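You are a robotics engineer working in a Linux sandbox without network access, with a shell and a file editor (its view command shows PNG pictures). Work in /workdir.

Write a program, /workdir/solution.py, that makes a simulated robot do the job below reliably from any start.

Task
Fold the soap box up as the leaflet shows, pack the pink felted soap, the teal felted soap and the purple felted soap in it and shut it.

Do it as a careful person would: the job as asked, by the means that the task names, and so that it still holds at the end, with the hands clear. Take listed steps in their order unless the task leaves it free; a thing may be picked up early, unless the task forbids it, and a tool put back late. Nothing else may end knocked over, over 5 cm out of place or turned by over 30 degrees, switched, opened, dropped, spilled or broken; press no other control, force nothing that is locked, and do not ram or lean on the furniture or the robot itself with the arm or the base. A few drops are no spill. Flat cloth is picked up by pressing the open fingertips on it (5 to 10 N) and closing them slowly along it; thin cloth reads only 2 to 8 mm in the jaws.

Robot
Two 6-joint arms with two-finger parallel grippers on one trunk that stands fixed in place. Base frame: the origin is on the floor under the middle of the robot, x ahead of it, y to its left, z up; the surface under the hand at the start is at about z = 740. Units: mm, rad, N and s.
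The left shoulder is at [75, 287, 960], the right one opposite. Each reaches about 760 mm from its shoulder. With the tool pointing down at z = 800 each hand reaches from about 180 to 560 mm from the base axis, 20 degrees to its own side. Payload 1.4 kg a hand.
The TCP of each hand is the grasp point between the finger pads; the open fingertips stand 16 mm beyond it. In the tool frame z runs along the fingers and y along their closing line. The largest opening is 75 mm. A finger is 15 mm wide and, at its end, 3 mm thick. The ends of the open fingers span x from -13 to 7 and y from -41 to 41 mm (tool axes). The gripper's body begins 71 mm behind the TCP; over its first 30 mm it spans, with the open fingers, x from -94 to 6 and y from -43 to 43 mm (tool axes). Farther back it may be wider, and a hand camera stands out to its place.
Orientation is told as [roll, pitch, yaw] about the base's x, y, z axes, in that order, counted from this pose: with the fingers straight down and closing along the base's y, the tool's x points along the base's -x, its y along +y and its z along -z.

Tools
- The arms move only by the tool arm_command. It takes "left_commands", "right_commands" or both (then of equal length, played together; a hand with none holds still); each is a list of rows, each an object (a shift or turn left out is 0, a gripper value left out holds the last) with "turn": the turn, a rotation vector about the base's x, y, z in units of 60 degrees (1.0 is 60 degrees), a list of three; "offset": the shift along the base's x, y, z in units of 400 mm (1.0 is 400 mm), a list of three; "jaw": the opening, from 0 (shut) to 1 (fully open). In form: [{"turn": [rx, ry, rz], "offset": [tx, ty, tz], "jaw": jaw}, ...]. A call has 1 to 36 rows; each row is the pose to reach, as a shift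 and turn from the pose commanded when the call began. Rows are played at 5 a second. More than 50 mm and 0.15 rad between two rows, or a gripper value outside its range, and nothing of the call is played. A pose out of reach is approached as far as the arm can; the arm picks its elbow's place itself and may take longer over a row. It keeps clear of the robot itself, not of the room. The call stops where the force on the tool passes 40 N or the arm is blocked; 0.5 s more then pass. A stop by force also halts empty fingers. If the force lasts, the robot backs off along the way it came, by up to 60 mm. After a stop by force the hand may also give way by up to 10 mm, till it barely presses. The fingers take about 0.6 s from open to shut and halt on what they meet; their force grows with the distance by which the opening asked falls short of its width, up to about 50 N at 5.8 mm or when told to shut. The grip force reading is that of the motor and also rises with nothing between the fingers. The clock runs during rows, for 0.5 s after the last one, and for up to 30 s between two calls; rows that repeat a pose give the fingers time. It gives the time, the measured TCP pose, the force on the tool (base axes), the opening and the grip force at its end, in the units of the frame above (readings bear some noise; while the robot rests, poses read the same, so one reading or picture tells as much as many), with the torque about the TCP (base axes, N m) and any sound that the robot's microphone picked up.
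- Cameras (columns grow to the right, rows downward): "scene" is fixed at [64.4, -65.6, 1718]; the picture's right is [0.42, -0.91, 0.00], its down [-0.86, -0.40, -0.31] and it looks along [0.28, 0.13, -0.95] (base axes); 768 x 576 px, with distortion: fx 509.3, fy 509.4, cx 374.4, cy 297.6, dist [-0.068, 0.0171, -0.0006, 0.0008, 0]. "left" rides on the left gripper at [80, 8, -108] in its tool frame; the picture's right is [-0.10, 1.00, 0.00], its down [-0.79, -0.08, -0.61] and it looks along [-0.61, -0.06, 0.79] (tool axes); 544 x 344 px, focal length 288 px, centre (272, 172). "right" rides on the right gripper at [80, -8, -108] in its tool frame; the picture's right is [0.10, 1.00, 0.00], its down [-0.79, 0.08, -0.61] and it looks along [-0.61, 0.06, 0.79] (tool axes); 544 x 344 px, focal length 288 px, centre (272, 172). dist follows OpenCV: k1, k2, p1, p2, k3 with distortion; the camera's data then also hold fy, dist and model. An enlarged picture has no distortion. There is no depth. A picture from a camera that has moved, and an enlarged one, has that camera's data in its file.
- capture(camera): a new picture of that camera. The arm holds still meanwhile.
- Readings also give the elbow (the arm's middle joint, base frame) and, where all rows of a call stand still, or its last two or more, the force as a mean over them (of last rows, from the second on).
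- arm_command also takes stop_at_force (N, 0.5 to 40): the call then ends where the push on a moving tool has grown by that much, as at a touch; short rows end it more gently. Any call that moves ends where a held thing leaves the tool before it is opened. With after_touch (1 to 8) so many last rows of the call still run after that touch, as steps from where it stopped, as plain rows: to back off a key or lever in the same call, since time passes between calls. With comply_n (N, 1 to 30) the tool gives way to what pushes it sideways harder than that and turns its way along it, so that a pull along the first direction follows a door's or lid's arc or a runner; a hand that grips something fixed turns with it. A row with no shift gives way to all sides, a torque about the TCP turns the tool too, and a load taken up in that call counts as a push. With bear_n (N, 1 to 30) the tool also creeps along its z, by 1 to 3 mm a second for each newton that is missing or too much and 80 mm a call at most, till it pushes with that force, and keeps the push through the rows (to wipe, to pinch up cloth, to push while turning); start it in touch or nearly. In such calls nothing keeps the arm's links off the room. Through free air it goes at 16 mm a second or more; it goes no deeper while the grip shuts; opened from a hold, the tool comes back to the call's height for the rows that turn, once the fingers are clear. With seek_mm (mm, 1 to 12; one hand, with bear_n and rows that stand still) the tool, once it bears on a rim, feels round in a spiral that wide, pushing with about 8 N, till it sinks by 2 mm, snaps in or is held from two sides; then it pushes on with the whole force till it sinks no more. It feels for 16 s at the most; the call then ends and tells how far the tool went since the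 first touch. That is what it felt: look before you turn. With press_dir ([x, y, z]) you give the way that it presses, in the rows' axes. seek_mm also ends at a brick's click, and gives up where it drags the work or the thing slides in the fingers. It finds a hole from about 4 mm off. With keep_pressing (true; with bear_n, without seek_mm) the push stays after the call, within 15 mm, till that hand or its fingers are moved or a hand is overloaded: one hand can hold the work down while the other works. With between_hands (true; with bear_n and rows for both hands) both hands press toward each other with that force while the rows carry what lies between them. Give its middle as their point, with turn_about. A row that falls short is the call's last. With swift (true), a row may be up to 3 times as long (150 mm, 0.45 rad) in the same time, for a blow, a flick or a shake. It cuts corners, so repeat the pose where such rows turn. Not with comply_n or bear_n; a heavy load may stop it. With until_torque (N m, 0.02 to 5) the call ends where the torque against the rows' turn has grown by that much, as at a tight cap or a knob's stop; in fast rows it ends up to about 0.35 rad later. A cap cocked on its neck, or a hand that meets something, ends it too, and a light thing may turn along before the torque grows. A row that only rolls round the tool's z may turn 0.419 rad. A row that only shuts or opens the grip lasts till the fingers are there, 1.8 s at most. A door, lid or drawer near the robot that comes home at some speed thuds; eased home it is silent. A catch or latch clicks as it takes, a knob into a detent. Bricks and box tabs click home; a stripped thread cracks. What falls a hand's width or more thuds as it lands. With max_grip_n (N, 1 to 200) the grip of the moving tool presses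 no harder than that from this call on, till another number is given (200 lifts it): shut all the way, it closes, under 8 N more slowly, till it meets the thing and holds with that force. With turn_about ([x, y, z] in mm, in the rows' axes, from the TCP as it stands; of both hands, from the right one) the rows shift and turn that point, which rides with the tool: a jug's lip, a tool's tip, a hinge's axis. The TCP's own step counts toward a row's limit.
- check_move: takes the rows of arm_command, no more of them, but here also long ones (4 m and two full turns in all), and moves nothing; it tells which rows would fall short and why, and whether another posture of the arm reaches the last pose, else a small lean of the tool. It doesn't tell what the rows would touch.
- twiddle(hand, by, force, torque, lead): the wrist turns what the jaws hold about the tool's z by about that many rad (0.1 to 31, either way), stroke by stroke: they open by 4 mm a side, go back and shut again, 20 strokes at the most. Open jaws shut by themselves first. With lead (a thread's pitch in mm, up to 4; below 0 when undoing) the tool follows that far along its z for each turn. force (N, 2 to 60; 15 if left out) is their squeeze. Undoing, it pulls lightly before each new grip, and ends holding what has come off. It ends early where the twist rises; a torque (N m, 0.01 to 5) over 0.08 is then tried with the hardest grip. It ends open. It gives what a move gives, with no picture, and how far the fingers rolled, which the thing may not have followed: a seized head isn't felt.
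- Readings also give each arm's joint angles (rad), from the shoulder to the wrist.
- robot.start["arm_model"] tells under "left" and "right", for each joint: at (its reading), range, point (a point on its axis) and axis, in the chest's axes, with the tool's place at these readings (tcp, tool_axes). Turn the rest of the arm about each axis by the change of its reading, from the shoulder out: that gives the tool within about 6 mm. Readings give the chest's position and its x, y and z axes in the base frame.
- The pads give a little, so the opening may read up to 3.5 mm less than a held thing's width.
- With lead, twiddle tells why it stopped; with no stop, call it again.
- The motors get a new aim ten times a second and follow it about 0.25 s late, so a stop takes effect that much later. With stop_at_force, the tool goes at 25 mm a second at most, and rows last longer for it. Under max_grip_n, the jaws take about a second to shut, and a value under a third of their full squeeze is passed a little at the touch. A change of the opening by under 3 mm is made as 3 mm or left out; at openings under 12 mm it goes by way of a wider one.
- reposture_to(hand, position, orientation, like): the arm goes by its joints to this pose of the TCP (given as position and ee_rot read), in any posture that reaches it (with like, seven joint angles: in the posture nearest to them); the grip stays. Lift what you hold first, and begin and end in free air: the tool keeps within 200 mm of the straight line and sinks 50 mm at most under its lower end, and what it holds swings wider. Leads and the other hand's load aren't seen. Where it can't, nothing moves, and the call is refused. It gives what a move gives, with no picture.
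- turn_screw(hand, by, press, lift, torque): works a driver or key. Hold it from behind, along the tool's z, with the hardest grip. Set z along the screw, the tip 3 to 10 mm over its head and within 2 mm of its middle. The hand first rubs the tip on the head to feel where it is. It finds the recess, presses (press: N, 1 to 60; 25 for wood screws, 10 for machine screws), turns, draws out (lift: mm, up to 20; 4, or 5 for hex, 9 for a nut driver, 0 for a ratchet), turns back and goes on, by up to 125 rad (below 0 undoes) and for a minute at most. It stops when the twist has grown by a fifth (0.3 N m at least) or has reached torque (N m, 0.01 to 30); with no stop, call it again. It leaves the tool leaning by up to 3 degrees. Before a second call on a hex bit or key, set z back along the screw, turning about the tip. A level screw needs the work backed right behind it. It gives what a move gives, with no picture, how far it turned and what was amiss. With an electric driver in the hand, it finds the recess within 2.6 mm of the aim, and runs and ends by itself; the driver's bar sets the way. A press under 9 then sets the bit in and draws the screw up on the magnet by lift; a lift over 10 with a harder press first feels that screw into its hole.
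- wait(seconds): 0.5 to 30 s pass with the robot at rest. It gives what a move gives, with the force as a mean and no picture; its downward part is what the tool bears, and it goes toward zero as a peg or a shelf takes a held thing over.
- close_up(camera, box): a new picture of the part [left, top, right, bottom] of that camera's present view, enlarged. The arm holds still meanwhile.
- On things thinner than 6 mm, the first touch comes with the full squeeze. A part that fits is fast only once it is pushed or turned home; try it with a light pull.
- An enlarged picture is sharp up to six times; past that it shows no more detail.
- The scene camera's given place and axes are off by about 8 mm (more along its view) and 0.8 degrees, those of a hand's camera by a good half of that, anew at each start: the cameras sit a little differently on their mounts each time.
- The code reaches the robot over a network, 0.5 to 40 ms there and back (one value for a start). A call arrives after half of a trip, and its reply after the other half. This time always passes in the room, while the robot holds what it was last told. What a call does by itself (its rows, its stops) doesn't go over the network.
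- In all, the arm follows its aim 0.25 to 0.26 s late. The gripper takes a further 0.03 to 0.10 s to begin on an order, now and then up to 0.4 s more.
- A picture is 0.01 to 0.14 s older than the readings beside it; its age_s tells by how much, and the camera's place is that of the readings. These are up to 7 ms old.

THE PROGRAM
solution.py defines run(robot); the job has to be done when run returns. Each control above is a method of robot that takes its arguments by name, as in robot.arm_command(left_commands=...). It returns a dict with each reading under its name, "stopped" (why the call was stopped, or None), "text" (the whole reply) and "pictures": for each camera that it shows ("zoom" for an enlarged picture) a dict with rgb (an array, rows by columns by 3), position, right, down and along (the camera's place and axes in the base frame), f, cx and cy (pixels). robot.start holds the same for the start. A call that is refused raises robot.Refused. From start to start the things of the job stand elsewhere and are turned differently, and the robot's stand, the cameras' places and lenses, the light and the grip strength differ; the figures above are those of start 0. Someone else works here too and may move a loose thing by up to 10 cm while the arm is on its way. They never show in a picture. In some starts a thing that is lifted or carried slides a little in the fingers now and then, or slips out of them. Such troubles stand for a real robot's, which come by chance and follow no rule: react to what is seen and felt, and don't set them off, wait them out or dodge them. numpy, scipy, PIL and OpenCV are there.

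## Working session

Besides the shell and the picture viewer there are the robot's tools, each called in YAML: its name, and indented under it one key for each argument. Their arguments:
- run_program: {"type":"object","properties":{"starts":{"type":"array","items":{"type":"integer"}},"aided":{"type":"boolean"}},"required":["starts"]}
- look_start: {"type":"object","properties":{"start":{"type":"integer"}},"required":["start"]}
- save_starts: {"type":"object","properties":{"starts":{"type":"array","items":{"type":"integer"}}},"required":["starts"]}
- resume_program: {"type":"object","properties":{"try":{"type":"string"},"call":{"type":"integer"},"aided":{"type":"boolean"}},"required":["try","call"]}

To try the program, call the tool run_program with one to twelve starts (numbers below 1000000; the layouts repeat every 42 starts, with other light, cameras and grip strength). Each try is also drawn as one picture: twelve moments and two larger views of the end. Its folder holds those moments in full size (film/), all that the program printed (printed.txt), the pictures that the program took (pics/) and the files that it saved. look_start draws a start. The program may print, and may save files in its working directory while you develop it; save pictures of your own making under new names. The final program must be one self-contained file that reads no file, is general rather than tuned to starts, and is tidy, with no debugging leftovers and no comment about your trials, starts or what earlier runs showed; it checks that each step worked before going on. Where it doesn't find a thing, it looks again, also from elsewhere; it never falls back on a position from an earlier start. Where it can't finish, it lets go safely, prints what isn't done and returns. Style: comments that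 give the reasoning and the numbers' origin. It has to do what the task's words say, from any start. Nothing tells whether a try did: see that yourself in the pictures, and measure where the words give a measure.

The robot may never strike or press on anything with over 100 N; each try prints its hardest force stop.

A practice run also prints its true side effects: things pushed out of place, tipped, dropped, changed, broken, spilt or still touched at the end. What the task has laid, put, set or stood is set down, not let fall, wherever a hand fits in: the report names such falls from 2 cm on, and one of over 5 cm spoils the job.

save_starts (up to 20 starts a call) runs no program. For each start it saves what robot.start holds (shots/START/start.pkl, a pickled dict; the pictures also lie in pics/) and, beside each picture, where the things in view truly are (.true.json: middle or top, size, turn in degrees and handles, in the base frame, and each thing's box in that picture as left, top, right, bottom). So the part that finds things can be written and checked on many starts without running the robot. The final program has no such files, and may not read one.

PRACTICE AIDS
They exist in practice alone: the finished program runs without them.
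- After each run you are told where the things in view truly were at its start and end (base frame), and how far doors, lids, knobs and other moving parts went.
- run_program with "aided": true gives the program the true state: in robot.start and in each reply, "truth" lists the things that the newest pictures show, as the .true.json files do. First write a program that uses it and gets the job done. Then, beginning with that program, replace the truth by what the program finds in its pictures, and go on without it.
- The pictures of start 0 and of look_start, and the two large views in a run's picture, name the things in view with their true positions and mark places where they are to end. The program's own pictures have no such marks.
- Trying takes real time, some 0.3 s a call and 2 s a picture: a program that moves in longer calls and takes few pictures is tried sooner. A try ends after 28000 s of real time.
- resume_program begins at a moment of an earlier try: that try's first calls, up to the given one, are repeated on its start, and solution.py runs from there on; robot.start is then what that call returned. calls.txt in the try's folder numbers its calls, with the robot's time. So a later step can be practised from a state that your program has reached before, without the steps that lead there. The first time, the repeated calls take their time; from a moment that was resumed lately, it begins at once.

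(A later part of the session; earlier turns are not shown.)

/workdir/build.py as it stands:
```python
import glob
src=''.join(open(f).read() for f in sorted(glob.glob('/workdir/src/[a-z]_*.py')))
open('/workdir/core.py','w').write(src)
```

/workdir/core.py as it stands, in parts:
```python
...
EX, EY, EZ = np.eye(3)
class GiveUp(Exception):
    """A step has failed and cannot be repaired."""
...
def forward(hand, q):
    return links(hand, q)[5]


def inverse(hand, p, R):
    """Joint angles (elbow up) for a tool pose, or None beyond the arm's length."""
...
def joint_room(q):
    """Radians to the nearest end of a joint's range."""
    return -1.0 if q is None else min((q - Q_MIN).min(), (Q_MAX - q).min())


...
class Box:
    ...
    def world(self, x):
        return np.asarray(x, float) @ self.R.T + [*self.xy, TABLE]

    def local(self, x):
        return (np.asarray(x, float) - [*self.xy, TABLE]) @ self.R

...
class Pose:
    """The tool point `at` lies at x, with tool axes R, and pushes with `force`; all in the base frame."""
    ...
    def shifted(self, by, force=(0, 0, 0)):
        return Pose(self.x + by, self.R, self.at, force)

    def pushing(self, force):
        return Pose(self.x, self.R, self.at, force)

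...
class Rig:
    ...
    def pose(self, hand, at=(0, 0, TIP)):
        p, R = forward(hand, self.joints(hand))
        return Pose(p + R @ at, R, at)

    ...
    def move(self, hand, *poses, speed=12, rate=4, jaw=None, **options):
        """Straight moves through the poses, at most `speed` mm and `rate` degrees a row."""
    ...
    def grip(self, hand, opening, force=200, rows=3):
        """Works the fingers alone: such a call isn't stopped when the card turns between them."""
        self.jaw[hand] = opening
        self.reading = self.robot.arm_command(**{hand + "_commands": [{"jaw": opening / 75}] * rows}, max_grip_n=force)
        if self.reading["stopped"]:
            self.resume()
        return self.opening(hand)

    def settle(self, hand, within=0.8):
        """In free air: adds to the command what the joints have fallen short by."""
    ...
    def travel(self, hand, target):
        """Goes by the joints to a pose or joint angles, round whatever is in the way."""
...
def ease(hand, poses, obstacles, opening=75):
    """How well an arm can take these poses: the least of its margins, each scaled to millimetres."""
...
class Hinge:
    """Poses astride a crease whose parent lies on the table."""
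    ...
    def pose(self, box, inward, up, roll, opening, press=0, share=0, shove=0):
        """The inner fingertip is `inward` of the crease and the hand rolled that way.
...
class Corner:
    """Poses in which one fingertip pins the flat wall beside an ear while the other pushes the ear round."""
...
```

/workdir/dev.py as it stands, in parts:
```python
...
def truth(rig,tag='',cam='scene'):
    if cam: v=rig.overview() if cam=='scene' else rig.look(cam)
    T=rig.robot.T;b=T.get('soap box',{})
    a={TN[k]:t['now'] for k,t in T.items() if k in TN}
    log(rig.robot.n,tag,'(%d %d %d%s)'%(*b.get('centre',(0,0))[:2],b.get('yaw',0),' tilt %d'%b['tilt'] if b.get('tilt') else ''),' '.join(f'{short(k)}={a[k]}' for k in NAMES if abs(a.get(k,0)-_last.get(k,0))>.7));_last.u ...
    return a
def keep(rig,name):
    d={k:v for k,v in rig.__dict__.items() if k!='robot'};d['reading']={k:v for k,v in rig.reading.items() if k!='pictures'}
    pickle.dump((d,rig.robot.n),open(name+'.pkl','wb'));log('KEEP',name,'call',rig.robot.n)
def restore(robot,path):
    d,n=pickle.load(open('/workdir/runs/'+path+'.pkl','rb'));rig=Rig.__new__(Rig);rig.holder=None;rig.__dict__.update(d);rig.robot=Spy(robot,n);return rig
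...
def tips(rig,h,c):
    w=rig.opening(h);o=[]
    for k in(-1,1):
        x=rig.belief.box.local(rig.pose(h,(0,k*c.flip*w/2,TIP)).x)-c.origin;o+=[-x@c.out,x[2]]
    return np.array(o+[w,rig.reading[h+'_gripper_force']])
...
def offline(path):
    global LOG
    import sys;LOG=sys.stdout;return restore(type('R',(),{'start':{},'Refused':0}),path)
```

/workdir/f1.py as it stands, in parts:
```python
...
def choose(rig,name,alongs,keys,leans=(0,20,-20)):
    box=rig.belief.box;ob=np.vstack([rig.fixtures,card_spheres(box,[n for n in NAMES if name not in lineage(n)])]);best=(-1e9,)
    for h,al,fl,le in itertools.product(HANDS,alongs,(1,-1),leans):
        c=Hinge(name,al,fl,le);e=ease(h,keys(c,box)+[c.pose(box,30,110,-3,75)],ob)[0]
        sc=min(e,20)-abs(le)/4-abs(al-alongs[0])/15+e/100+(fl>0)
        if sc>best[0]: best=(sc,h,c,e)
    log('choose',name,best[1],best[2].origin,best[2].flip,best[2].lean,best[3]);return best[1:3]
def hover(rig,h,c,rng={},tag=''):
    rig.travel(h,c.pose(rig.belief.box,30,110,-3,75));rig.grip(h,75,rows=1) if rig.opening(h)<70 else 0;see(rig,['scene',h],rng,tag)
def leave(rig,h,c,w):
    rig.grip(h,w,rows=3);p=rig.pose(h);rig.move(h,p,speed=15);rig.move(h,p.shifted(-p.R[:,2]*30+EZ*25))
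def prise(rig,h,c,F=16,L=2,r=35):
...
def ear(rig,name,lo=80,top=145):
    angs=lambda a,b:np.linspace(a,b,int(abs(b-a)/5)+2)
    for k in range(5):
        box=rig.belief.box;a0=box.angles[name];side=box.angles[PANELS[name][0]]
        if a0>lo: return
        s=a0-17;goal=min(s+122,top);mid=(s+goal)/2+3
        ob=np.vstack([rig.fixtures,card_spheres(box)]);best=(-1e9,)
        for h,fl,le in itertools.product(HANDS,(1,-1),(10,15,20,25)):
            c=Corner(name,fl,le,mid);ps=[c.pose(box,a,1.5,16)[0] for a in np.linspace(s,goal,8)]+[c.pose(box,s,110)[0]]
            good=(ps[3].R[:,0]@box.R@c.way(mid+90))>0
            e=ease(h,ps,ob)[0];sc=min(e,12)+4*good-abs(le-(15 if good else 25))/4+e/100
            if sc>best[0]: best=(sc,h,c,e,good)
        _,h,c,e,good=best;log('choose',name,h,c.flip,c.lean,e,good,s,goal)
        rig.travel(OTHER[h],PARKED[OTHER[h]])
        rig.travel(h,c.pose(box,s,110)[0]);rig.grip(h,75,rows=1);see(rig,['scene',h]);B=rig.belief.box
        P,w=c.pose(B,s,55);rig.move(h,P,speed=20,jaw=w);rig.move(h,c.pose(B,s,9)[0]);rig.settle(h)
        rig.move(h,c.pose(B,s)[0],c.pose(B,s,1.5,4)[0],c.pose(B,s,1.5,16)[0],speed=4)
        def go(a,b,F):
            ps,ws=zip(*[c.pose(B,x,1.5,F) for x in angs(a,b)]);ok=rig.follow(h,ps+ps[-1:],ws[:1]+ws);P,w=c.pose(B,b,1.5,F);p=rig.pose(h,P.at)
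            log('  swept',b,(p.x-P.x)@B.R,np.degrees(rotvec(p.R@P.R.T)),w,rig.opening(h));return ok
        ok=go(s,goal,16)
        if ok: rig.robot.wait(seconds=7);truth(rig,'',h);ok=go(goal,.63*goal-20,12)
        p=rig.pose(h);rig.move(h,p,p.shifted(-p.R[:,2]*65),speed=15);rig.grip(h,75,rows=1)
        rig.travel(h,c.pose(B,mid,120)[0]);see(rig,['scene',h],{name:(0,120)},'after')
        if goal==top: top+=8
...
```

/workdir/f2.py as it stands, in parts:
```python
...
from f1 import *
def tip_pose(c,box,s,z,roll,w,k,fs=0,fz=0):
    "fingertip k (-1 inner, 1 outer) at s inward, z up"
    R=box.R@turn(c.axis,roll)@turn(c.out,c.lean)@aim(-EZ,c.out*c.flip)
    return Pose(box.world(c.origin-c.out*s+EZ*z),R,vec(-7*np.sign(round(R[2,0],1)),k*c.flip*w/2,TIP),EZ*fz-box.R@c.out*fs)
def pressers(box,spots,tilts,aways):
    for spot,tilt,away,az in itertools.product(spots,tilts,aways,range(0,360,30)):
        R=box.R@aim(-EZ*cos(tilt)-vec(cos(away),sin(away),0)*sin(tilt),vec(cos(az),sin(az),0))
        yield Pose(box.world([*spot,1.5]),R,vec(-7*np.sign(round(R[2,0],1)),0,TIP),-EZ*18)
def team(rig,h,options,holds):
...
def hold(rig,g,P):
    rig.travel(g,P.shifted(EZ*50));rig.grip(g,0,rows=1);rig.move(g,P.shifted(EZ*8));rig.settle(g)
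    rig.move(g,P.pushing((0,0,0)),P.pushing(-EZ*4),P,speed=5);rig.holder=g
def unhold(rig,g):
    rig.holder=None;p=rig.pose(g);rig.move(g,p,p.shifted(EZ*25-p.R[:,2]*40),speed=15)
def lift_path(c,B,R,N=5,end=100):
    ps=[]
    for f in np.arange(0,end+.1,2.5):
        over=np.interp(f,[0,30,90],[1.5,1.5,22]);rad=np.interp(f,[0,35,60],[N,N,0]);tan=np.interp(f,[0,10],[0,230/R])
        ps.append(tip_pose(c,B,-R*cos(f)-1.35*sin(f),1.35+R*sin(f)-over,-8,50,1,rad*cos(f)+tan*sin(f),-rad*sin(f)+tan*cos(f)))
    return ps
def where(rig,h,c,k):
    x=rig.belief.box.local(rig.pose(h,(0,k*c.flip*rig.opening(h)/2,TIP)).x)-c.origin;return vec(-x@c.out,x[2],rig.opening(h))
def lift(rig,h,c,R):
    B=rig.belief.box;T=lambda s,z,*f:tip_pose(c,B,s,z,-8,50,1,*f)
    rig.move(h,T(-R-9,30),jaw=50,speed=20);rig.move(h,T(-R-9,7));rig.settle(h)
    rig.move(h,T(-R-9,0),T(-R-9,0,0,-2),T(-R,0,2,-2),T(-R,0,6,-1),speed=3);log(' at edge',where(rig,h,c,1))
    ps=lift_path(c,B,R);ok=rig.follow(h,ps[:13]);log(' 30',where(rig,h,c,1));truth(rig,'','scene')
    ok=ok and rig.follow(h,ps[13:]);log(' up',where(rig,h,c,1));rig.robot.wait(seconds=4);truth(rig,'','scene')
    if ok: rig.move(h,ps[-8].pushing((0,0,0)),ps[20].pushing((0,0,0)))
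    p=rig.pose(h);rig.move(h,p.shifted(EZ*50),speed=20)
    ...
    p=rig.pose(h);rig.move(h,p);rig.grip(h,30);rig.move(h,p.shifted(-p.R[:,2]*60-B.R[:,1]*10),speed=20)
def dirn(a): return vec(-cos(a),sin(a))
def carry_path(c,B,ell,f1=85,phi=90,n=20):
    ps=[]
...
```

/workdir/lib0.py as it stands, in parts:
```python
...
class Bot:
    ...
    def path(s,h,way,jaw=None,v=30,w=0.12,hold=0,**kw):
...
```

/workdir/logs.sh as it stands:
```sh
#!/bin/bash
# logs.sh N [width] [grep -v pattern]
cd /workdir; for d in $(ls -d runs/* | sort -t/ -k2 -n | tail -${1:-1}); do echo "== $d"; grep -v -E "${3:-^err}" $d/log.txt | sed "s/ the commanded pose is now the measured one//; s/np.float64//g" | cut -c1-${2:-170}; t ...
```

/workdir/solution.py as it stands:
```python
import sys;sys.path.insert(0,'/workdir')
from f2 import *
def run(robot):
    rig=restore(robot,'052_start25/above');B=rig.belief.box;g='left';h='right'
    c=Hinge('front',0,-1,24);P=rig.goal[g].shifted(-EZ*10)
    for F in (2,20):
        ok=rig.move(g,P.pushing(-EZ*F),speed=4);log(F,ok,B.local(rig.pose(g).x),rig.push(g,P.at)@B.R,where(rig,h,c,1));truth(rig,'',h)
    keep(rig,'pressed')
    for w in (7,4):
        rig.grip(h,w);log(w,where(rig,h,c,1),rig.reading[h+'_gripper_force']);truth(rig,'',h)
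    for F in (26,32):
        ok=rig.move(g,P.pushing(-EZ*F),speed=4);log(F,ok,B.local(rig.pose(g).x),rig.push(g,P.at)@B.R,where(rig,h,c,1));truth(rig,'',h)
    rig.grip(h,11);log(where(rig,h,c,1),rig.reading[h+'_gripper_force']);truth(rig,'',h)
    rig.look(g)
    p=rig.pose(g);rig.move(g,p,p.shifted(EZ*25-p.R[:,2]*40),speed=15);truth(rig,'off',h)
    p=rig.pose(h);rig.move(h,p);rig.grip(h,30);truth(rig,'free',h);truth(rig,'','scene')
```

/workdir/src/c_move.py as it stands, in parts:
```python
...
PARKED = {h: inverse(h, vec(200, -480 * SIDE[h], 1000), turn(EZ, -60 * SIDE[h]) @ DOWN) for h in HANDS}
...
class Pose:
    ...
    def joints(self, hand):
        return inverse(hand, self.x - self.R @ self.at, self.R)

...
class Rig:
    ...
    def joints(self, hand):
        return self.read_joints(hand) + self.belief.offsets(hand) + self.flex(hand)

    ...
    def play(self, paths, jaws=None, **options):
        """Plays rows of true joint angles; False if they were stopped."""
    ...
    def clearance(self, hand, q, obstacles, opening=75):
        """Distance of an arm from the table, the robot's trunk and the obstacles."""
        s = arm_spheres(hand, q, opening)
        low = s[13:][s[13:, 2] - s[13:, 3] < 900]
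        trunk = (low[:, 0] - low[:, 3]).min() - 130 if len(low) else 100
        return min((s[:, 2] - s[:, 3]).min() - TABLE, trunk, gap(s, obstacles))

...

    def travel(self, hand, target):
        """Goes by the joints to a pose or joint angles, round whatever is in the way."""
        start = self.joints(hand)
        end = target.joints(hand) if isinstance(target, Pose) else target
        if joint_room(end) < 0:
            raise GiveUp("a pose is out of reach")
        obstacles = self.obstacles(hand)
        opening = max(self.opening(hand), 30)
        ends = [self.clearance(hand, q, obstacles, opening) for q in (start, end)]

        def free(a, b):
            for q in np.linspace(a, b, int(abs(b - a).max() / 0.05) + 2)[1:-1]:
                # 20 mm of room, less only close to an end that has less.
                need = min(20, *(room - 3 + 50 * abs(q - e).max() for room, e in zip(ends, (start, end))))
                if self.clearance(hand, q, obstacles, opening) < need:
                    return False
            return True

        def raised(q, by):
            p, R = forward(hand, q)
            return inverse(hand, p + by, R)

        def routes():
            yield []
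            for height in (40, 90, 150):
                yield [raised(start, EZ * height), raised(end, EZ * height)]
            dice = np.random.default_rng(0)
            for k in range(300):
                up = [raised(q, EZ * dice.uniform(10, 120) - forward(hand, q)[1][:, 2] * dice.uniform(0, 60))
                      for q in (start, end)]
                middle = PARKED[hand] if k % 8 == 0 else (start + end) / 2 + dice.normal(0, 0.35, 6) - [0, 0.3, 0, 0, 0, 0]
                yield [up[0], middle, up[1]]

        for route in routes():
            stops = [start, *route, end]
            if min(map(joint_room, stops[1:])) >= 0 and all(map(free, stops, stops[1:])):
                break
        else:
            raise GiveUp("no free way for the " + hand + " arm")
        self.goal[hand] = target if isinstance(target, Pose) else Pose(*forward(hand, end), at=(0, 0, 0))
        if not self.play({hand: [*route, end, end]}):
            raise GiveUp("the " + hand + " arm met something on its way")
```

```bash
cd /workdir
cat runs/041_start25/solution.py; sed -n 1,200p runs/042_start25/solution.py | grep -n "def ear" -A24 | cut -c1-200
```

```text
import sys,time;sys.path.insert(0,'/workdir')
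from dev import *
def choose(rig,name,alongs,keys,leans=(0,20,-20)):
    box=rig.belief.box;ob=np.vstack([rig.fixtures,card_spheres(box,[n for n in NAMES if name not in lineage(n)])]);best=(-1e9,)
    for h,al,fl,le in itertools.product(HANDS,alongs,(1,-1),leans):
        c=Hinge(name,al,fl,le);e=ease(h,keys(c,box)+[c.pose(box,30,110,-3,75)],ob)[0]
        sc=min(e,20)-abs(le)/4-abs(al-alongs[0])/15+e/100+(fl>0)
        if sc>best[0]: best=(sc,h,c,e)
    log('choose',name,best[1],best[2].origin,best[2].flip,best[2].lean,best[3]);return best[1:3]
def hover(rig,h,c,rng={},tag=''):
    rig.travel(h,c.pose(rig.belief.box,30,110,-3,75));rig.grip(h,75,rows=1) if rig.opening(h)<70 else 0;see(rig,['scene',h],rng,tag)
def leave(rig,h,c,w):
    rig.grip(h,w,rows=3);p=rig.pose(h);rig.move(h,p,speed=15);rig.move(h,p.shifted(-p.R[:,2]*30+EZ*25))
def prise(rig,h,c,F=16,L=2,r=35):
    B=rig.belief.box;e=c.width*cos(B.angles[c.name]);w=e+17
    rig.move(h,c.pose(B,10,9,-3,w),speed=10,jaw=w,max_grip_n=200);rig.settle(h)
    rig.move(h,c.pose(B,10,1.5,-3,w,0,.15),c.pose(B,10,1.5,-3,w,4,.15),speed=4)
    w=e+5;rig.grip(h,w,rows=2);log(' near',tips(rig,h,c));rig.move(h,c.pose(B,4,1.5,-3,w,4,.15),c.pose(B,4,1.5,-3,w,F,.15,L),speed=5);log(' pressed',tips(rig,h,c))
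    w=e-1;rig.grip(h,w,rows=3);log(' clamp',w,tips(rig,h,c))
    ok=rig.move(h,c.pose(B,2,1.5,r,w+3,F,0,L),rate=2,speed=8);log(' rolled',tips(rig,h,c))
    if ok: rig.robot.wait(seconds=3);rig.move(h,c.pose(B,2,1.5,r-15,w+3,F/3),c.pose(B,2,3,r-15,w+3),rate=5)
    leave(rig,h,c,w+14)
def pinch(rig,h,c,r=32):
    B=rig.belief.box;w=c.width*cos(B.angles[c.name])+18
    rig.move(h,c.pose(B,10,9,-5,w),speed=10,jaw=w,max_grip_n=200);rig.settle(h)
    rig.move(h,c.pose(B,9,3,-5,w,2),speed=4)
    rig.grip(h,0,rows=5);log(' pinch',tips(rig,h,c))
    ok=rig.opening(h)<8;z=np.clip(tips(rig,h,c)[1],4,40)
    arc=lambda t,f:c.pose(B,z*sin(t)+1.4*cos(t),z*cos(t),t,2.5,f)
    if ok: ok=rig.move(h,*[arc(t,2.5) for t in np.linspace(0,r,4)],speed=8);log(' over',tips(rig,h,c));rig.robot.wait(seconds=4)
    if ok: rig.move(h,arc(r/2,2),arc(0,1),rate=6)
    leave(rig,h,c,56)
def squeeze(rig,h,c,goal,r=32,F=16,L=4):
    B=rig.belief.box;a0=B.angles[c.name];W=c.width;X=min(W+8,65-W*cos(a0));log(' X',X)
    rig.move(h,c.pose(B,X,W+15,4,75),speed=15,jaw=75,max_grip_n=200);rig.move(h,c.pose(B,X,9,4,75),speed=10);rig.settle(h)
    rig.move(h,c.pose(B,X,1.5,4,75),c.pose(B,X,1.5,4,75,4),c.pose(B,X,1.5,4,75,F),speed=4);log(' pressed',tips(rig,h,c))
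    ok=rig.move(h,c.pose(B,X,1.5,r,75,F,0,L),rate=3);log(' rolled',tips(rig,h,c))
    g=180-goal;w=75
    for k in range(5):
        s0,z0,s,z=tips(rig,h,c)[:4];th=180-np.degrees(np.arctan2(z-z0+1.35,s)-1.35/np.hypot(s,z));log('  at',w,th,tips(rig,h,c))
        if not ok or th>goal-2: break
        end=max(min(s0*sin(g)/sin(g+r)-2,w-3.1),w-25)
        if end<10: break
        ws=np.linspace(w,end,int((w-end)/3.05)+1);w=end
        ok=rig.follow(h,[c.pose(B,X,1.5,r,x+2,F,0,L) for x in np.r_[ws[1:],end,end]],np.r_[ws[0],ws[1:],end])
    if ok:
        rig.robot.wait(seconds=7);truth(rig,'',h)
        ws=np.linspace(w,75,9)[1:];rig.follow(h,[c.pose(B,X,1.5,r,w,F/2) for w in ws],ws);rig.move(h,c.pose(B,X,3,15,75))
    leave(rig,h,c,75)
def fold(rig,name,alongs,goal=87):
    last=None;extra=0
    for k in range(10):
        a0=rig.belief.box.angles[name]
        if a0>goal-4: return
        if a0<25: op,keys=prise,lambda c,b:[c.pose(b,10,1,-3,64,16,.15,2),c.pose(b,2,1,35,50,16,0,2)]
        elif a0<55: op,keys=pinch,lambda c,b:[c.pose(b,10,2,-3,64,10),c.pose(b,3,6,30,0)]
        else: op,keys=lambda *a:squeeze(*a,148),lambda c,b:[c.pose(b,48,2,4,75,14),c.pose(b,48,2,32,75,14)]
        h,c=choose(rig,name,alongs,keys)
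        if (h,c.flip,c.lean,*c.origin)!=last: rig.travel(OTHER[h],PARKED[OTHER[h]]);hover(rig,h,c)
        last=(h,c.flip,c.lean,*c.origin)
        op(rig,h,c);hover(rig,h,c,{name:(0,120)},'after')
def ear(rig,name,lo,hi):
    goal=(lo+hi)/2/.6;angs=lambda a,b:np.linspace(a,b,int(abs(b-a)/5)+2)
    for k in range(4):
        box=rig.belief.box;a0=box.angles[name]
        if a0>lo: return
        ob=np.vstack([rig.fixtures,card_spheres(box)]);best=(-1e9,)
        for h,fl,le in itertools.product(HANDS,(1,-1),(0,10,20,-10)):
            c=Corner(name,fl,le);ps=[c.pose(box,a,1.5,16)[0] for a in(-12,60,goal)]+[c.pose(box,-12,110)[0]]
            good=(ps[1].R[:,0]@box.R@c.way(150))>0
            e=ease(h,ps,ob)[0];sc=min(e,12)+4*good-abs(le-(0 if good else 15))/4+e/100
            if sc>best[0]: best=(sc,h,c,e,good)
        _,h,c,e,good=best;log('choose',name,h,c.flip,c.lean,e,good,'top', c.pose(box,60)[0].R[:,2]@box.R@c.way(150))
        rig.travel(OTHER[h],PARKED[OTHER[h]]);s=a0-14
        rig.travel(h,c.pose(box,s,110)[0]);rig.grip(h,75,rows=1);see(rig,['scene',h]);B=rig.belief.box
        P,w=c.pose(B,s,55);rig.move(h,P,speed=20,jaw=w);rig.move(h,c.pose(B,s,9)[0]);rig.settle(h)
        rig.move(h,c.pose(B,s)[0],c.pose(B,s,1.5,4)[0],c.pose(B,s,1.5,16)[0],speed=4)
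        def go(a,b,F):
            ps,ws=zip(*[c.pose(B,x,1.5,F) for x in angs(a,b)]);ok=rig.follow(h,ps+ps[-1:],ws[:1]+ws);P,w=c.pose(B,b,1.5,F);p=rig.pose(h,P.at)
            log('  swept',b,(p.x-P.x)@B.R,np.degrees(rotvec(p.R@P.R.T)),w,rig.opening(h));return ok
        ok=go(s,60,16);truth(rig,'',h);ok=ok and go(60,goal,16)
        if ok: rig.robot.wait(seconds=7);truth(rig,'',h);ok=go(goal,.6*goal-15,12)
        p=rig.pose(h);rig.move(h,p,p.shifted(-p.R[:,2]*65),speed=15);rig.grip(h,75,rows=1)
        rig.travel(h,c.pose(B,60,120)[0]);see(rig,['scene',h],{name:(0,120)},'after');goal+=10
def run(robot):
    rig=boot(robot);calib(rig);keep(rig,'cal')
    for name in('near','far'):
        fold(rig,name,(0,-40,40));keep(rig,name)
    for name,lo,hi in(('near front ear',68,90),('far front ear',68,90),('near back ear',72,96),('far back ear',72,96)):
        ear(rig,name,lo,hi);keep(rig,name.replace(' ','_'))
```

```bash
cd /workdir; python3 - <<'E'
s=open('runs/041_start25/solution.py').read()
s=s[:s.index('def run(robot)')]
s=s.replace("(0,10,20,-10)):\n            c=Corner(name,fl,le)","(10,15,20,25)):\n            c=Corner(name,fl,le,62)").replace("4*good-abs(le-(0 if good else 15))/4","20*good-abs(le-15)/4")
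f2=open('f2.py').read()
s+=f2[f2.index('def tip_pose'):f2.index('def lift_path')]+f2[f2.index('def where'):f2.index('def lift(')]+"def dirn(a): return vec(-cos(a),sin(a))\n"
open('g1.py','w').write(s)
E
cat > g2.py <<'E'
import sys;sys.path.insert(0,'/workdir')
from g1 import *
def chain_pose(c,B,back,lid,roll,ell,f=0):
    x=vec(0,1.35)+47*dirn(back)+163.5*dirn(back+lid)+ell*dirn(90+roll)
    return tip_pose(c,B,*x,roll,0,0,*(dirn(back+lid+90)*f))
def lid_path(c,B,ell,n=30):
    return [chain_pose(c,B,b,l,r,ell,np.interp(b,[0,20],[0,1.2])) for b,l,r in np.linspace((0,0,0),(90,22,15),n)]
def back_up(rig):
    box=rig.belief.box;opts=[]
    for fl,le in itertools.product((1,-1),(0,15,-15)):
        c=Hinge('back',0,fl,le);opts.append((c,lid_path(c,box,10,6)+[chain_pose(c,box,0,0,45,10)],30))
    c,P=team(rig,'left',opts,pressers(box,[(0,-15),(-30,-15),(30,-15)],(20,30),(240,270,300)));h='left'
    cf=Hinge('flap',0,c.flip,c.lean)
    hover(rig,h,cf);B=rig.belief.box
    hold(rig,'right',Pose(B.world(box.local(P.x)),B.R@box.R.T@P.R,P.at,P.force))
    w=cf.width*cos(B.angles['flap'])+18
    rig.move(h,cf.pose(B,10,9,-5,w),speed=10,jaw=w,max_grip_n=200);rig.settle(h)
    rig.move(h,cf.pose(B,9,3,-5,w,2),speed=4);rig.grip(h,0,rows=5);log(' pinch',tips(rig,h,cf));truth(rig,'',h)
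    ell=np.clip(tips(rig,h,cf)[1]-1,0,30);ps=lid_path(c,B,ell)
    ok=rig.move(h,*ps[:15],speed=20);truth(rig);ok=ok and rig.move(h,*ps[15:],speed=20);log(' top',where(rig,h,c,0));rig.robot.wait(seconds=3);truth(rig);keep(rig,'up')
    ok=ok and rig.move(h,*[p.pushing(-p.force*.3) for p in ps[::-1]],speed=20);truth(rig,'down',h)
    arc=lambda t,f:cf.pose(B,ell*sin(t)+1.4*cos(t),1+ell*cos(t),t,2.5,f)
    ok=ok and rig.move(h,*[arc(t,2.5) for t in np.linspace(0,40,5)],speed=8);rig.robot.wait(seconds=4);truth(rig,'rolled',h)
    if ok: rig.move(h,arc(20,2),arc(0,1),rate=6)
    leave(rig,h,cf,60);unhold(rig,'right');rig.travel('right',PARKED['right']);hover(rig,h,cf,tag='laid')
E
cat > solution.py <<'E'
import sys;sys.path.insert(0,'/workdir')
from g2 import *
def run(robot):
    rig=restore(robot,'053_start25/pressed');B=rig.belief.box;g='left';h='right';P=rig.goal[g]
    rig.grip(h,7);truth(rig,'',h);rig.grip(h,12);truth(rig,'',h)
    rig.move(g,P.pushing(-EZ*28),speed=4);truth(rig,'',h)
    p=rig.pose(g);rig.move(g,p,p.shifted(EZ*25-p.R[:,2]*40),speed=15);a=truth(rig,'off',h)
    if a['top']<85: return
    p=rig.pose(h);rig.move(h,p);rig.grip(h,30);rig.move(h,p.shifted(-p.R[:,2]*75));rig.travel(g,PARKED[g]);see(rig,['scene','right'],tag='latched');keep(rig,'latched')
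    ear(rig,'far back ear',60,90);keep(rig,'ears')
    g,cp=choose(rig,'flap',(0,),lambda c,b:[c.pose(b,10,1,-3,54,16,.15,2),c.pose(b,2,1,35,40,16,0,2)]);rig.travel(OTHER[g],PARKED[OTHER[g]])
    for k in range(5):
        hover(rig,g,cp,tag='pr')
        if rig.belief.box.angles['flap']>22: break
        prise(rig,g,cp)
    else: return
    keep(rig,'prised');back_up(rig);keep(rig,'laid')
E
```

```text
(no output)
```

resume_program:
  try: "053_start25"
  call: 384
  aided: true

```text
start 25: the program crashed; ended at 631 s after 11 calls; force stops 0; side effects: none; picture: runs/054_start25/film.png
truly, at the start (base frame, mm): soap box middle [388.0, 188.0, 741.0], turned -5.0 degrees; pink felted soap middle [485.0, -131.0, 755.0], turned -97.0 degrees; soap box inside top [388.0, 190.0, 743.0], turned -5.0 degrees; teal felted soap middle [569.0, -140.0, 755.0], turned -97.0 degrees; purple felted soap middle [654.0, -150.0, 755.0], turned -97.0 degrees; soap box left front ear middle [268.0, 87.0, 741.0], turned to -0.0 degrees (shut 90.0, open 0.0); soap box left side middle [278.0, 199.0, 741.0], turned to 0.0 degrees (shut 90.0, open 0.0); soap box front wall middle [377.0, 79.0, 741.0], turned to -0.0 degrees (shut 90.0, open 0.0); soap box wall top middle [375.0, 52.0, 741.0], turned to -0.0 degrees (shut 90.0, open 0.0); soap box inner wall middle [372.0, 26.0, 741.0], turned to 0.0 degrees (shut 90.0, open 0.0); soap box left back ear middle [289.0, 308.0, 741.0], turned to 0.0 degrees (shut 90.0, open 0.0); soap box right front ear middle [487.0, 66.0, 741.0], turned to -0.0 degrees (shut 90.0, open 0.0); soap box back wall middle [398.0, 298.0, 741.0], turned to -0.0 degrees (shut 90.0, open 0.0); soap box right side middle [497.0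, 178.0, 741.0], turned to 0.0 degrees (shut 90.0, open 0.0); soap box right back ear middle [508.0, 287.0, 741.0], turned to 0.0 degrees (shut 90.0, open 0.0); soap box left lid wing middle [309.0, 415.0, 741.0], turned to 0.0 degrees (shut 90.0, open 0.0)
truly, at the end (base frame, mm): soap box middle [393.0, 192.0, 742.0], turned -9.0 degrees; pink felted soap middle [485.0, -131.0, 755.0], turned -97.0 degrees; soap box inside top [394.0, 194.0, 743.0], turned -9.0 degrees; teal felted soap middle [569.0, -140.0, 755.0], turned -97.0 degrees; purple felted soap middle [654.0, -150.0, 755.0], turned -97.0 degrees; soap box wall top middle [380.0, 110.0, 789.0], turned to 88.9 degrees (shut 90.0, open 0.0); soap box left front ear middle [323.0, 119.0, 765.0], turned to 89.6 degrees (shut 90.0, open 0.0); soap box inner wall middle [381.0, 114.0, 765.0], turned to 90.3 degrees (shut 90.0, open 0.0); soap box front wall middle [379.0, 107.0, 765.0], turned to 89.4 degrees (shut 90.0, open 0.0); soap box right side middle [479.0, 179.0, 765.0], turned to 89.3 degrees (shut 90.0, open 0.0); soap box left side middle [308.0, 206.0, 765.0], turned to 89.3 degrees (shut 90.0, open 0.0); soap box left back ear middle [347.0, 291.0, 765.0], turned to 74.4 degrees (shut 90.0, open 0.0); soap box right back ear middle [498.0, 287.0, 765.0], turned to -3.4 degrees (shut 90.0, open 0.0); soap box back wall middle [411.0, 301.0, 742.0], turned to -0.0 degrees (shut 90.0, open 0.0); leaflet middle [693.0, 311.0, 888.0], turned -84.0 degrees; soap box right lid wing middle [527.0, 392.0, 742.0], turned to 0.1 degrees (shut 90.0, open 0.0)
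truly, parts that move: soap box left front ear turns from 90 (shut) to 0 (open) degrees: -0 at the start, -0 to 90 on the way, 89.6 at the end; soap box left side turns from 90 (shut) to 0 (open) degrees: 0 at the start, 0 to 89.3 on the way, 89.3 at the end; soap box front wall turns from 90 (shut) to 0 (open) degrees: -0 at the start, -0 to 90.5 on the way, 89.4 at the end; soap box wall top turns from 90 (shut) to 0 (open) degrees: -0 at the start, -0 to 90.2 on the way, 88.9 at the end; soap box inner wall turns from 90 (shut) to 0 (open) degrees: 0 at the start, 0 to 119.9 on the way, 90.3 at the end; soap box left back ear turns from 90 (shut) to 0 (open) degrees: 0 at the start, 0 to 74.4 on the way, 74.4 at the end; soap box right front ear turns from 90 (shut) to 0 (open) degrees: -0 at the start, -0 to -0 on the way, -0 at the end; soap box back wall turns from 90 (shut) to 0 (open) degrees: -0 at the start, -0 to -0 on the way, -0 at the end
Traceback (most recent call last):
  File "solution.py", line 9, in run
    p=rig.pose(h);rig.move(h,p);rig.grip(h,30);rig.move(h,p.shifted(-p.R[:,2]*75));rig.travel(g,PARKED[g]);see(rig,['scene','right'],tag='latched');keep(rig,'latched')
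                                                                                   ~~~~~~~~~~^^^^^^^^^^^^^
  File "/workdir/core.py", line 816, in travel
    raise GiveUp("no free way for the " + hand + " arm")
core.GiveUp: no free way for the left arm
```

```bash
cd /workdir; ./logs.sh 1 220 'pressed|near \['
```

```text
== runs/054_start25
386  (393 192 -9) front=90.3 top=77.1 inner=103.2 far=88.7 FBE=-3.4 near=88.7 NFE=89.8 NBE=74.4
  TEXT 387 ['heard: click, click']
388  (393 192 -9) top=81.8 inner=98.1
390  (393 192 -9) top=90.2 inner=90.4
392 off (393 192 -9) front=89.4 top=89.5
                                                                                   ~~~~~~~~~~^^^^^^^^^^^^^
  File "/workdir/core.py", line 816, in travel
    raise GiveUp("no free way for the " + hand + " arm")
core.GiveUp: no free way for the left arm
```

```bash
cd /workdir; python3 - <<'E'
s=open('solution.py').read()
s=s.replace("p.shifted(EZ*25-p.R[:,2]*40),speed=15)","p.shifted(EZ*15-p.R[:,2]*25),p.shifted(EZ*50+B.R[:,1]*130),speed=15)")
open('solution.py','w').write(s)
E
```

```text
(no output)
```

resume_program:
  try: "053_start25"
  call: 384
  aided: true

```text
start 25: the program crashed; ended at 626 s after 7 calls; force stops 0; side effects: soap box is still touched; soap box inner is still touched; picture: runs/055_start25/film.png
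truly, at the start (base frame, mm): soap box middle [388.0, 188.0, 741.0], turned -5.0 degrees; pink felted soap middle [485.0, -131.0, 755.0], turned -97.0 degrees; soap box inside top [388.0, 190.0, 743.0], turned -5.0 degrees; teal felted soap middle [569.0, -140.0, 755.0], turned -97.0 degrees; purple felted soap middle [654.0, -150.0, 755.0], turned -97.0 degrees; soap box left front ear middle [268.0, 87.0, 741.0], turned to -0.0 degrees (shut 90.0, open 0.0); soap box left side middle [278.0, 199.0, 741.0], turned to 0.0 degrees (shut 90.0, open 0.0); soap box front wall middle [377.0, 79.0, 741.0], turned to -0.0 degrees (shut 90.0, open 0.0); soap box wall top middle [375.0, 52.0, 741.0], turned to -0.0 degrees (shut 90.0, open 0.0); soap box inner wall middle [372.0, 26.0, 741.0], turned to 0.0 degrees (shut 90.0, open 0.0); soap box left back ear middle [289.0, 308.0, 741.0], turned to 0.0 degrees (shut 90.0, open 0.0); soap box right front ear middle [487.0, 66.0, 741.0], turned to -0.0 degrees (shut 90.0, open 0.0); soap box back wall middle [398.0, 298.0, 741.0], turned to -0.0 degrees (shut 90.0, open 0.0); soap box right side middle [497.0, 178.0, 741.0], turned to 0.0 degrees (shut 90.0, open 0.0); soap box right back ear middle [508.0, 287.0, 741.0], turned to 0.0 degrees (shut 90.0, open 0.0); soap box left lid wing middle [309.0, 415.0, 741.0], turned to 0.0 degrees (shut 90.0, open 0.0)
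truly, at the end (base frame, mm): soap box middle [393.0, 192.0, 742.0], turned -9.0 degrees; pink felted soap middle [485.0, -131.0, 755.0], turned -97.0 degrees; soap box inside top [393.0, 194.0, 743.0], turned -9.0 degrees; teal felted soap middle [569.0, -140.0, 755.0], turned -97.0 degrees; purple felted soap middle [654.0, -150.0, 755.0], turned -97.0 degrees; soap box front wall middle [379.0, 106.0, 765.0], turned to 89.4 degrees (shut 90.0, open 0.0); soap box inner wall middle [380.0, 113.0, 765.0], turned to 90.1 degrees (shut 90.0, open 0.0); soap box wall top middle [380.0, 110.0, 789.0], turned to 89.6 degrees (shut 90.0, open 0.0); soap box left front ear middle [323.0, 119.0, 765.0], turned to 89.6 degrees (shut 90.0, open 0.0); soap box right side middle [479.0, 178.0, 765.0], turned to 89.3 degrees (shut 90.0, open 0.0); soap box left side middle [307.0, 206.0, 765.0], turned to 89.3 degrees (shut 90.0, open 0.0); soap box right back ear middle [498.0, 286.0, 765.0], turned to -3.4 degrees (shut 90.0, open 0.0); soap box back wall middle [411.0, 301.0, 742.0], turned to -0.0 degrees (shut 90.0, open 0.0); soap box left back ear middle [347.0, 291.0, 765.0], turned to 74.4 degrees (shut 90.0, open 0.0); soap box right lid wing middle [527.0, 392.0, 742.0], turned to 0.1 degrees (shut 90.0, open 0.0); soap box lid middle [427.0, 405.0, 741.0], turned to 0.0 degrees (shut 90.0, open 0.0)
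truly, parts that move: soap box left front ear turns from 90 (shut) to 0 (open) degrees: -0 at the start, -0 to 90 on the way, 89.6 at the end; soap box left side turns from 90 (shut) to 0 (open) degrees: 0 at the start, 0 to 89.3 on the way, 89.3 at the end; soap box front wall turns from 90 (shut) to 0 (open) degrees: -0 at the start, -0 to 90.5 on the way, 89.4 at the end; soap box wall top turns from 90 (shut) to 0 (open) degrees: -0 at the start, -0 to 90.3 on the way, 89.6 at the end; soap box inner wall turns from 90 (shut) to 0 (open) degrees: 0 at the start, 0 to 119.9 on the way, 90.1 at the end; soap box left back ear turns from 90 (shut) to 0 (open) degrees: 0 at the start, 0 to 74.4 on the way, 74.4 at the end; soap box right front ear turns from 90 (shut) to 0 (open) degrees: -0 at the start, -0 to -0 on the way, -0 at the end; soap box back wall turns from 90 (shut) to 0 (open) degrees: -0 at the start, -0 to -0 on the way, -0 at the end
Traceback (most recent call last):
  File "solution.py", line 7, in run
    p=rig.pose(g);rig.move(g,p,p.shifted(EZ*15-p.R[:,2]*25),p.shifted(EZ*50+B.R[:,1]*130),speed=15);a=truth(rig,'off',h)
                  ~~~~~~~~^^^^^^^^^^^^^^^^^^^^^^^^^^^^^^^^^^^^^^^^^^^^^^^^^^^^^^^^^^^^^^^^^^^^^^^^^
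  File "/workdir/core.py", line 746, in move
    return self.follow(hand, steps, jaws, **options)
           ~~~~~~~~~~~^^^^^^^^^^^^^^^^^^^^^^^^^^^^^^
  File "/workdir/core.py", line 735, in follow
    return self.play(paths, None if jaws is None else {hand: np.clip(jaws, 0, 75)}, **options)
           ~~~~~~~~~^^^^^^^^^^^^^^^^^^^^^^^^^^^^^^^^^^^^^^^^^^^^^^^^^^^^^^^^^^^^^^^^^^^^^^^^^^
  File "/workdir/core.py", line 708, in play
    raise GiveUp("a row fell short")
core.GiveUp: a row fell short
```

```bash
cd /workdir; ./logs.sh 1 220 'pressed|near \['
```

```text
== runs/055_start25
386  (393 192 -9) front=90.3 top=77.1 inner=103.2 far=88.7 FBE=-3.4 near=88.7 NFE=89.8 NBE=74.4
  TEXT 387 ['heard: click, click']
388  (393 192 -9) top=81.8 inner=98.1
390  (393 192 -9) top=90.3 inner=90.3
  TEXT 391 ['left hand out of reach, approached as far as the arm can: row 19 (row 19: joint 4 at its end (1 is at the shoulder); short by 16.0 mm and 0.0 rad)']
           ~~~~~~~~~^^^^^^^^^^^^^^^^^^^^^^^^^^^^^^^^^^^^^^^^^^^^^^^^^^^^^^^^^^^^^^^^^^^^^^^^^^
  File "/workdir/core.py", line 708, in play
    raise GiveUp("a row fell short")
core.GiveUp: a row fell short
```

```bash
cd /workdir; python3 - <<'E'
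s=open('src/c_move.py').read()
i=s.index('    def travel(')
s=s[:i]+'''    def travel(self, hand, target):
        """Goes by the joints to a pose or joint angles, round whatever is in the way."""
        end = target.joints(hand) if isinstance(target, Pose) else target
        if joint_room(end) < 0:
            raise GiveUp("a pose is out of reach")
        obstacles, opening, dice = self.obstacles(hand), max(self.opening(hand), 20), np.random.default_rng(0)

        def room(q):
            return self.clearance(hand, q, obstacles, opening) if joint_room(q) >= 0 else -1000

        def shifted(q, by, back=0):
            p, R = forward(hand, q)
            return inverse(hand, p + by - R[:, 2] * back, R)

        def way_out(q):
            """Small steps from a tight place, each the one that gains the most room."""
            way = [q]
            while room(q) < 24 and len(way) < 14:
                q = max([shifted(q, EZ * 10), shifted(q, 0, 10), *(q + dice.normal(0, 0.018, (30, 6)))], key=room)
                if room(q) > room(way[-1]):
                    way.append(q)
                else:
                    break
            return way

        first, last = way_out(self.joints(hand)), way_out(end)[::-1]
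        a, b = first[-1], last[0]
        need = min(20, room(a) - 4, room(b) - 4)

        def free(a, b):
            return all(room(q) >= need for q in np.linspace(a, b, int(abs(b - a).max() / 0.05) + 2)[1:-1])

        def routes():
            yield []
            for height in (40, 90, 150):
                yield [shifted(a, EZ * height), shifted(b, EZ * height)]
            for k in range(400):
                up = [shifted(q, EZ * dice.uniform(0, 120) + dice.normal(0, 25, 3), dice.uniform(0, 60)) for q in (a, b)]
                middle = PARKED[hand] if k % 8 == 0 else (a + b) / 2 + dice.normal(0, 0.35, 6) - [0, 0.3, 0, 0, 0, 0]
                yield [up[0] if k % 3 else a, middle, up[1] if k % 5 else b]

        for route in routes():
            stops = [a, *route, b]
            if all(room(q) >= need for q in route) and all(map(free, stops, stops[1:])):
                break
        else:
            raise GiveUp("no free way for the " + hand + " arm")
        self.goal[hand] = target if isinstance(target, Pose) else Pose(*forward(hand, end), at=(0, 0, 0))
        if not self.play({hand: [*first[1:], *route, *last, end]}):
            raise GiveUp("the " + hand + " arm met something on its way")
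'''
open('src/c_move.py','w').write(s)
s=open('solution.py').read()
s=s.replace("p.shifted(EZ*15-p.R[:,2]*25),p.shifted(EZ*50+B.R[:,1]*130),speed=15)","p.shifted(EZ*15-p.R[:,2]*25),speed=15);rig.travel(g,PARKED[g])").replace("*75));rig.travel(g,PARKED[g]);","*75));")
open('solution.py','w').write(s)
E
python3 build.py; cat > e24.py <<'E'
from g2 import *
rig=offline('053_start25/pressed');rig.belief.angles.update(front=90,top=90,inner=90,far=90,near=90)
rig.play=lambda p:print(len(p['left']),np.degrees(p['left']).round()) or True
p=rig.pose('left');q=p.shifted(EZ*15-p.R[:,2]*25).joints('left');j=rig.joints
rig.joints=lambda h:q if h=='left' else j(h)
t=time.time();rig.travel('left',PARKED['left']);print(time.time()-t)
rig.joints=j
box=rig.belief.box;opts=[]
for fl,le in itertools.product((1,-1),(0,15,-15)):
    c=Hinge('back',0,fl,le);opts.append((c,lid_path(c,box,10,6)+[chain_pose(c,box,0,0,45,10)],30));print(fl,le,ease('left',opts[-1][1],rig.fixtures)[0])
c,P=team(rig,'left',opts,pressers(box,[(0,-15),(-30,-15),(30,-15)],(20,30),(240,270,300)))
E
python3 e24.py
```

```text
7 [[  7.  62.  53.  80.  61.  57.]
 [  6.  60.  51.  79.  58.  56.]
 [  5.  60.  49.  78.  58.  58.]
 [  4.  59.  48.  80.  58.  58.]
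 [  3.  57.  47.  82.  58.  58.]
 [-53.  -0. 100.  80.  90.   7.]
 [-53.  -0. 100.  80.  90.   7.]]
0.39443373680114746
1 0 10.98782463805503
1 15 -1000
1 -15 12.585727789049429
-1 0 -1000
-1 15 -1000
-1 -15 -1000
team 2 60 -5.6 1 0 [ 0.  86.5  0. ] [-30.  -15.    1.5] [ 0.   0.5 -0.9] [ 1. -0.  0.]
```

resume_program:
  try: "053_start25"
  call: 384
  aided: true

```text
start 25: the program crashed; ended at 821 s after 115 calls; force stops 0; side effects: none; picture: runs/056_start25/film.png
truly, at the start (base frame, mm): soap box middle [388.0, 188.0, 741.0], turned -5.0 degrees; pink felted soap middle [485.0, -131.0, 755.0], turned -97.0 degrees; soap box inside top [388.0, 190.0, 743.0], turned -5.0 degrees; teal felted soap middle [569.0, -140.0, 755.0], turned -97.0 degrees; purple felted soap middle [654.0, -150.0, 755.0], turned -97.0 degrees; soap box left front ear middle [268.0, 87.0, 741.0], turned to -0.0 degrees (shut 90.0, open 0.0); soap box left side middle [278.0, 199.0, 741.0], turned to 0.0 degrees (shut 90.0, open 0.0); soap box front wall middle [377.0, 79.0, 741.0], turned to -0.0 degrees (shut 90.0, open 0.0); soap box wall top middle [375.0, 52.0, 741.0], turned to -0.0 degrees (shut 90.0, open 0.0); soap box inner wall middle [372.0, 26.0, 741.0], turned to 0.0 degrees (shut 90.0, open 0.0); soap box left back ear middle [289.0, 308.0, 741.0], turned to 0.0 degrees (shut 90.0, open 0.0); soap box right front ear middle [487.0, 66.0, 741.0], turned to -0.0 degrees (shut 90.0, open 0.0); soap box back wall middle [398.0, 298.0, 741.0], turned to -0.0 degrees (shut 90.0, open 0.0); soap box right side middle [497.0, 178.0, 741.0], turned to 0.0 degrees (shut 90.0, open 0.0); soap box right back ear middle [508.0, 287.0, 741.0],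 turned to 0.0 degrees (shut 90.0, open 0.0); soap box left lid wing middle [309.0, 415.0, 741.0], turned to 0.0 degrees (shut 90.0, open 0.0)
truly, at the end (base frame, mm): soap box middle [399.0, 188.0, 742.0], turned -9.0 degrees; pink felted soap middle [485.0, -131.0, 755.0], turned -97.0 degrees; soap box inside top [399.0, 190.0, 743.0], turned -9.0 degrees; teal felted soap middle [569.0, -140.0, 755.0], turned -97.0 degrees; purple felted soap middle [654.0, -150.0, 755.0], turned -97.0 degrees; soap box lid flap middle [446.0, 484.0, 774.0], turned to 73.8 degrees (shut 90.0, open 0.0); soap box lid middle [432.0, 400.0, 749.0], turned to 5.0 degrees (shut 90.0, open 0.0); soap box left lid wing middle [334.0, 419.0, 749.0], turned to 0.1 degrees (shut 90.0, open 0.0); soap box right lid wing middle [532.0, 388.0, 749.0], turned to 0.2 degrees (shut 90.0, open 0.0); soap box back wall middle [416.0, 297.0, 741.0], turned to -0.0 degrees (shut 90.0, open 0.0); soap box right back ear middle [475.0, 271.0, 765.0], turned to 67.3 degrees (shut 90.0, open 0.0); soap box left back ear middle [352.0, 287.0, 765.0], turned to 74.4 degrees (shut 90.0, open 0.0); leaflet middle [693.0, 311.0, 888.0], turned -84.0 degrees; soap box left side middle [313.0, 202.0, 765.0], turned to 89.2 degrees (shut 90.0, open 0.0); soap box right side middle [485.0, 175.0, 765.0], turned to 88.8 degrees (shut 90.0, open 0.0); soap box inner wall middle [386.0, 109.0, 766.0], turned to 93.5 degrees (shut 90.0, open 0.0)
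truly, parts that move: soap box left front ear turns from 90 (shut) to 0 (open) degrees: -0 at the start, -0 to 90 on the way, 89.6 at the end; soap box left side turns from 90 (shut) to 0 (open) degrees: 0 at the start, 0 to 89.3 on the way, 89.2 at the end; soap box front wall turns from 90 (shut) to 0 (open) degrees: -0 at the start, -0 to 90.5 on the way, 89.4 at the end; soap box wall top turns from 90 (shut) to 0 (open) degrees: -0 at the start, -0 to 90.1 on the way, 85.6 at the end; soap box inner wall turns from 90 (shut) to 0 (open) degrees: 0 at the start, 0 to 119.9 on the way, 93.5 at the end; soap box left back ear turns from 90 (shut) to 0 (open) degrees: 0 at the start, 0 to 74.4 on the way, 74.4 at the end; soap box right front ear turns from 90 (shut) to 0 (open) degrees: -0 at the start, -0 to 89.6 on the way, 89.6 at the end; soap box back wall turns from 90 (shut) to 0 (open) degrees: -0 at the start, -0.1 to 11.9 on the way, -0 at the end
Traceback (most recent call last):
  File "solution.py", line 17, in run
    keep(rig,'prised');back_up(rig);keep(rig,'laid')
                       ~~~~~~~^^^^^
  File "/workdir/g2.py", line 25, in back_up
    leave(rig,h,cf,60);unhold(rig,'right');rig.travel('right',PARKED['right']);hover(rig,h,cf,tag='laid')
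                                           ~~~~~~~~~~^^^^^^^^^^^^^^^^^^^^^^^^^
  File "/workdir/core.py", line 826, in travel
    if not self.play({hand: [*first[1:], *route, *last, end]}):
           ~~~~~~~~~^^^^^^^^^^^^^^^^^^^^^^^^^^^^^^^^^^^^^^^^^^
  File "/workdir/core.py", line 708, in play
    raise GiveUp("a row fell short")
core.GiveUp: a row fell short
```

```bash
cd /workdir; ./logs.sh 1 220 'pressed|near \['
```

```text
== runs/056_start25
386  (393 192 -9) front=90.3 top=77.1 inner=103.2 far=88.7 FBE=-3.4 near=88.7 NFE=89.8 NBE=74.4
  TEXT 387 ['heard: click, click']
388  (393 192 -9) top=81.8 inner=98.1
390  (393 192 -9) top=90.1 inner=90.5
393 off (393 192 -9) front=89.4
398 latched (393 192 -9) top=88.8
   seen [399.7 194.3] -9.0 {} [ 897. 1282.]
KEEP latched call 398
choose far back ear left -1 15 16.0 True top 0.2
403  (393 192 -9) 
   seen [398.6 195.5] -9.0 {} [ 767. 1116.]
  swept 60 [ 2.1 -0.8  2.5] [-0.1  0.1  0.2] 27.2 25.9
412  (395 192 -9) FBE=60.3
  swept 125.0 [-6.1  0.9  4. ] [-0.1  1.7 -0. ] 56.0 55.5
415  (395 192 -9) FFE=89.6 FBE=115.1
  swept 60.0 [ 4.5 -0.5  2.8] [-0.1 -1.1  0.1] 27.2 27.1
421 after (396 191 -9) FBE=67.3
   seen [401.7 192.5] -9.4 {} [ 796. 1060.]
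KEEP ears call 421
choose flap left [  0. 297.   0.] 1 0 30.1
425 pr (396 191 -9) 
   seen [398.9 197.4] -9.3 {} [842. 960.]
 clamp 36.0 [  2.5   3.8 -35.7   2.   38.2  12. ]
 rolled [  2.7   6.5 -27.8  27.2  36.9   5.2]
444 pr (396 189 -9) flap=18.7
   seen [398.9 195.4] -9.3 {} [844. 962.]
 clamp 34.0 [  3.    3.8 -33.    2.   36.    8.5]
 rolled [  2.    7.  -25.6  25.7  33.4  13.2]
463 pr (395 187 -10) flap=30.4
   seen [398.5 192.4] -9.5 {} [840. 962.]
KEEP prised call 463
team 2 61 -7.3 1 -15 [ 0.  86.5  0. ] [ 30.  -15.    1.5] [ 0.   0.5 -0.9] [-1.  0. -0.]
466  (395 187 -10) 
   seen [400.5 192.9] -9.5 {} [870. 959.]
 pinch [-3.2 23.4 -5.3 23.1  2.1 56.5]
483  (397 188 -9) flap=80.2
485  (398 188 -9) back=9.6 lid=55.5 flap=27.9
 top [ 52.7 211.8   2.1]
488  (393 183 -6 tilt 10) top=85.6 inner=93.5 back=11.9 lid=97.4 flap=-11.2 FBE=70.3
KEEP up call 488
490 down (398 188 -9) back=-0.0 lid=2.0 flap=87.3 FBE=67.3
493 rolled (398 188 -9) lid=0.0 flap=128.7
  TEXT 499 ['right hand out of reach, approached as far as the arm can: row 23 (row 23: joint 4 at its end (1 is at the shoulder); short by 18.0 mm and 0.017 rad)']
           ~~~~~~~~~^^^^^^^^^^^^^^^^^^^^^^^^^^^^^^^^^^^^^^^^^^
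  File "/workdir/core.py", line 708, in play
    raise GiveUp("a row fell short")
core.GiveUp: a row fell short
```

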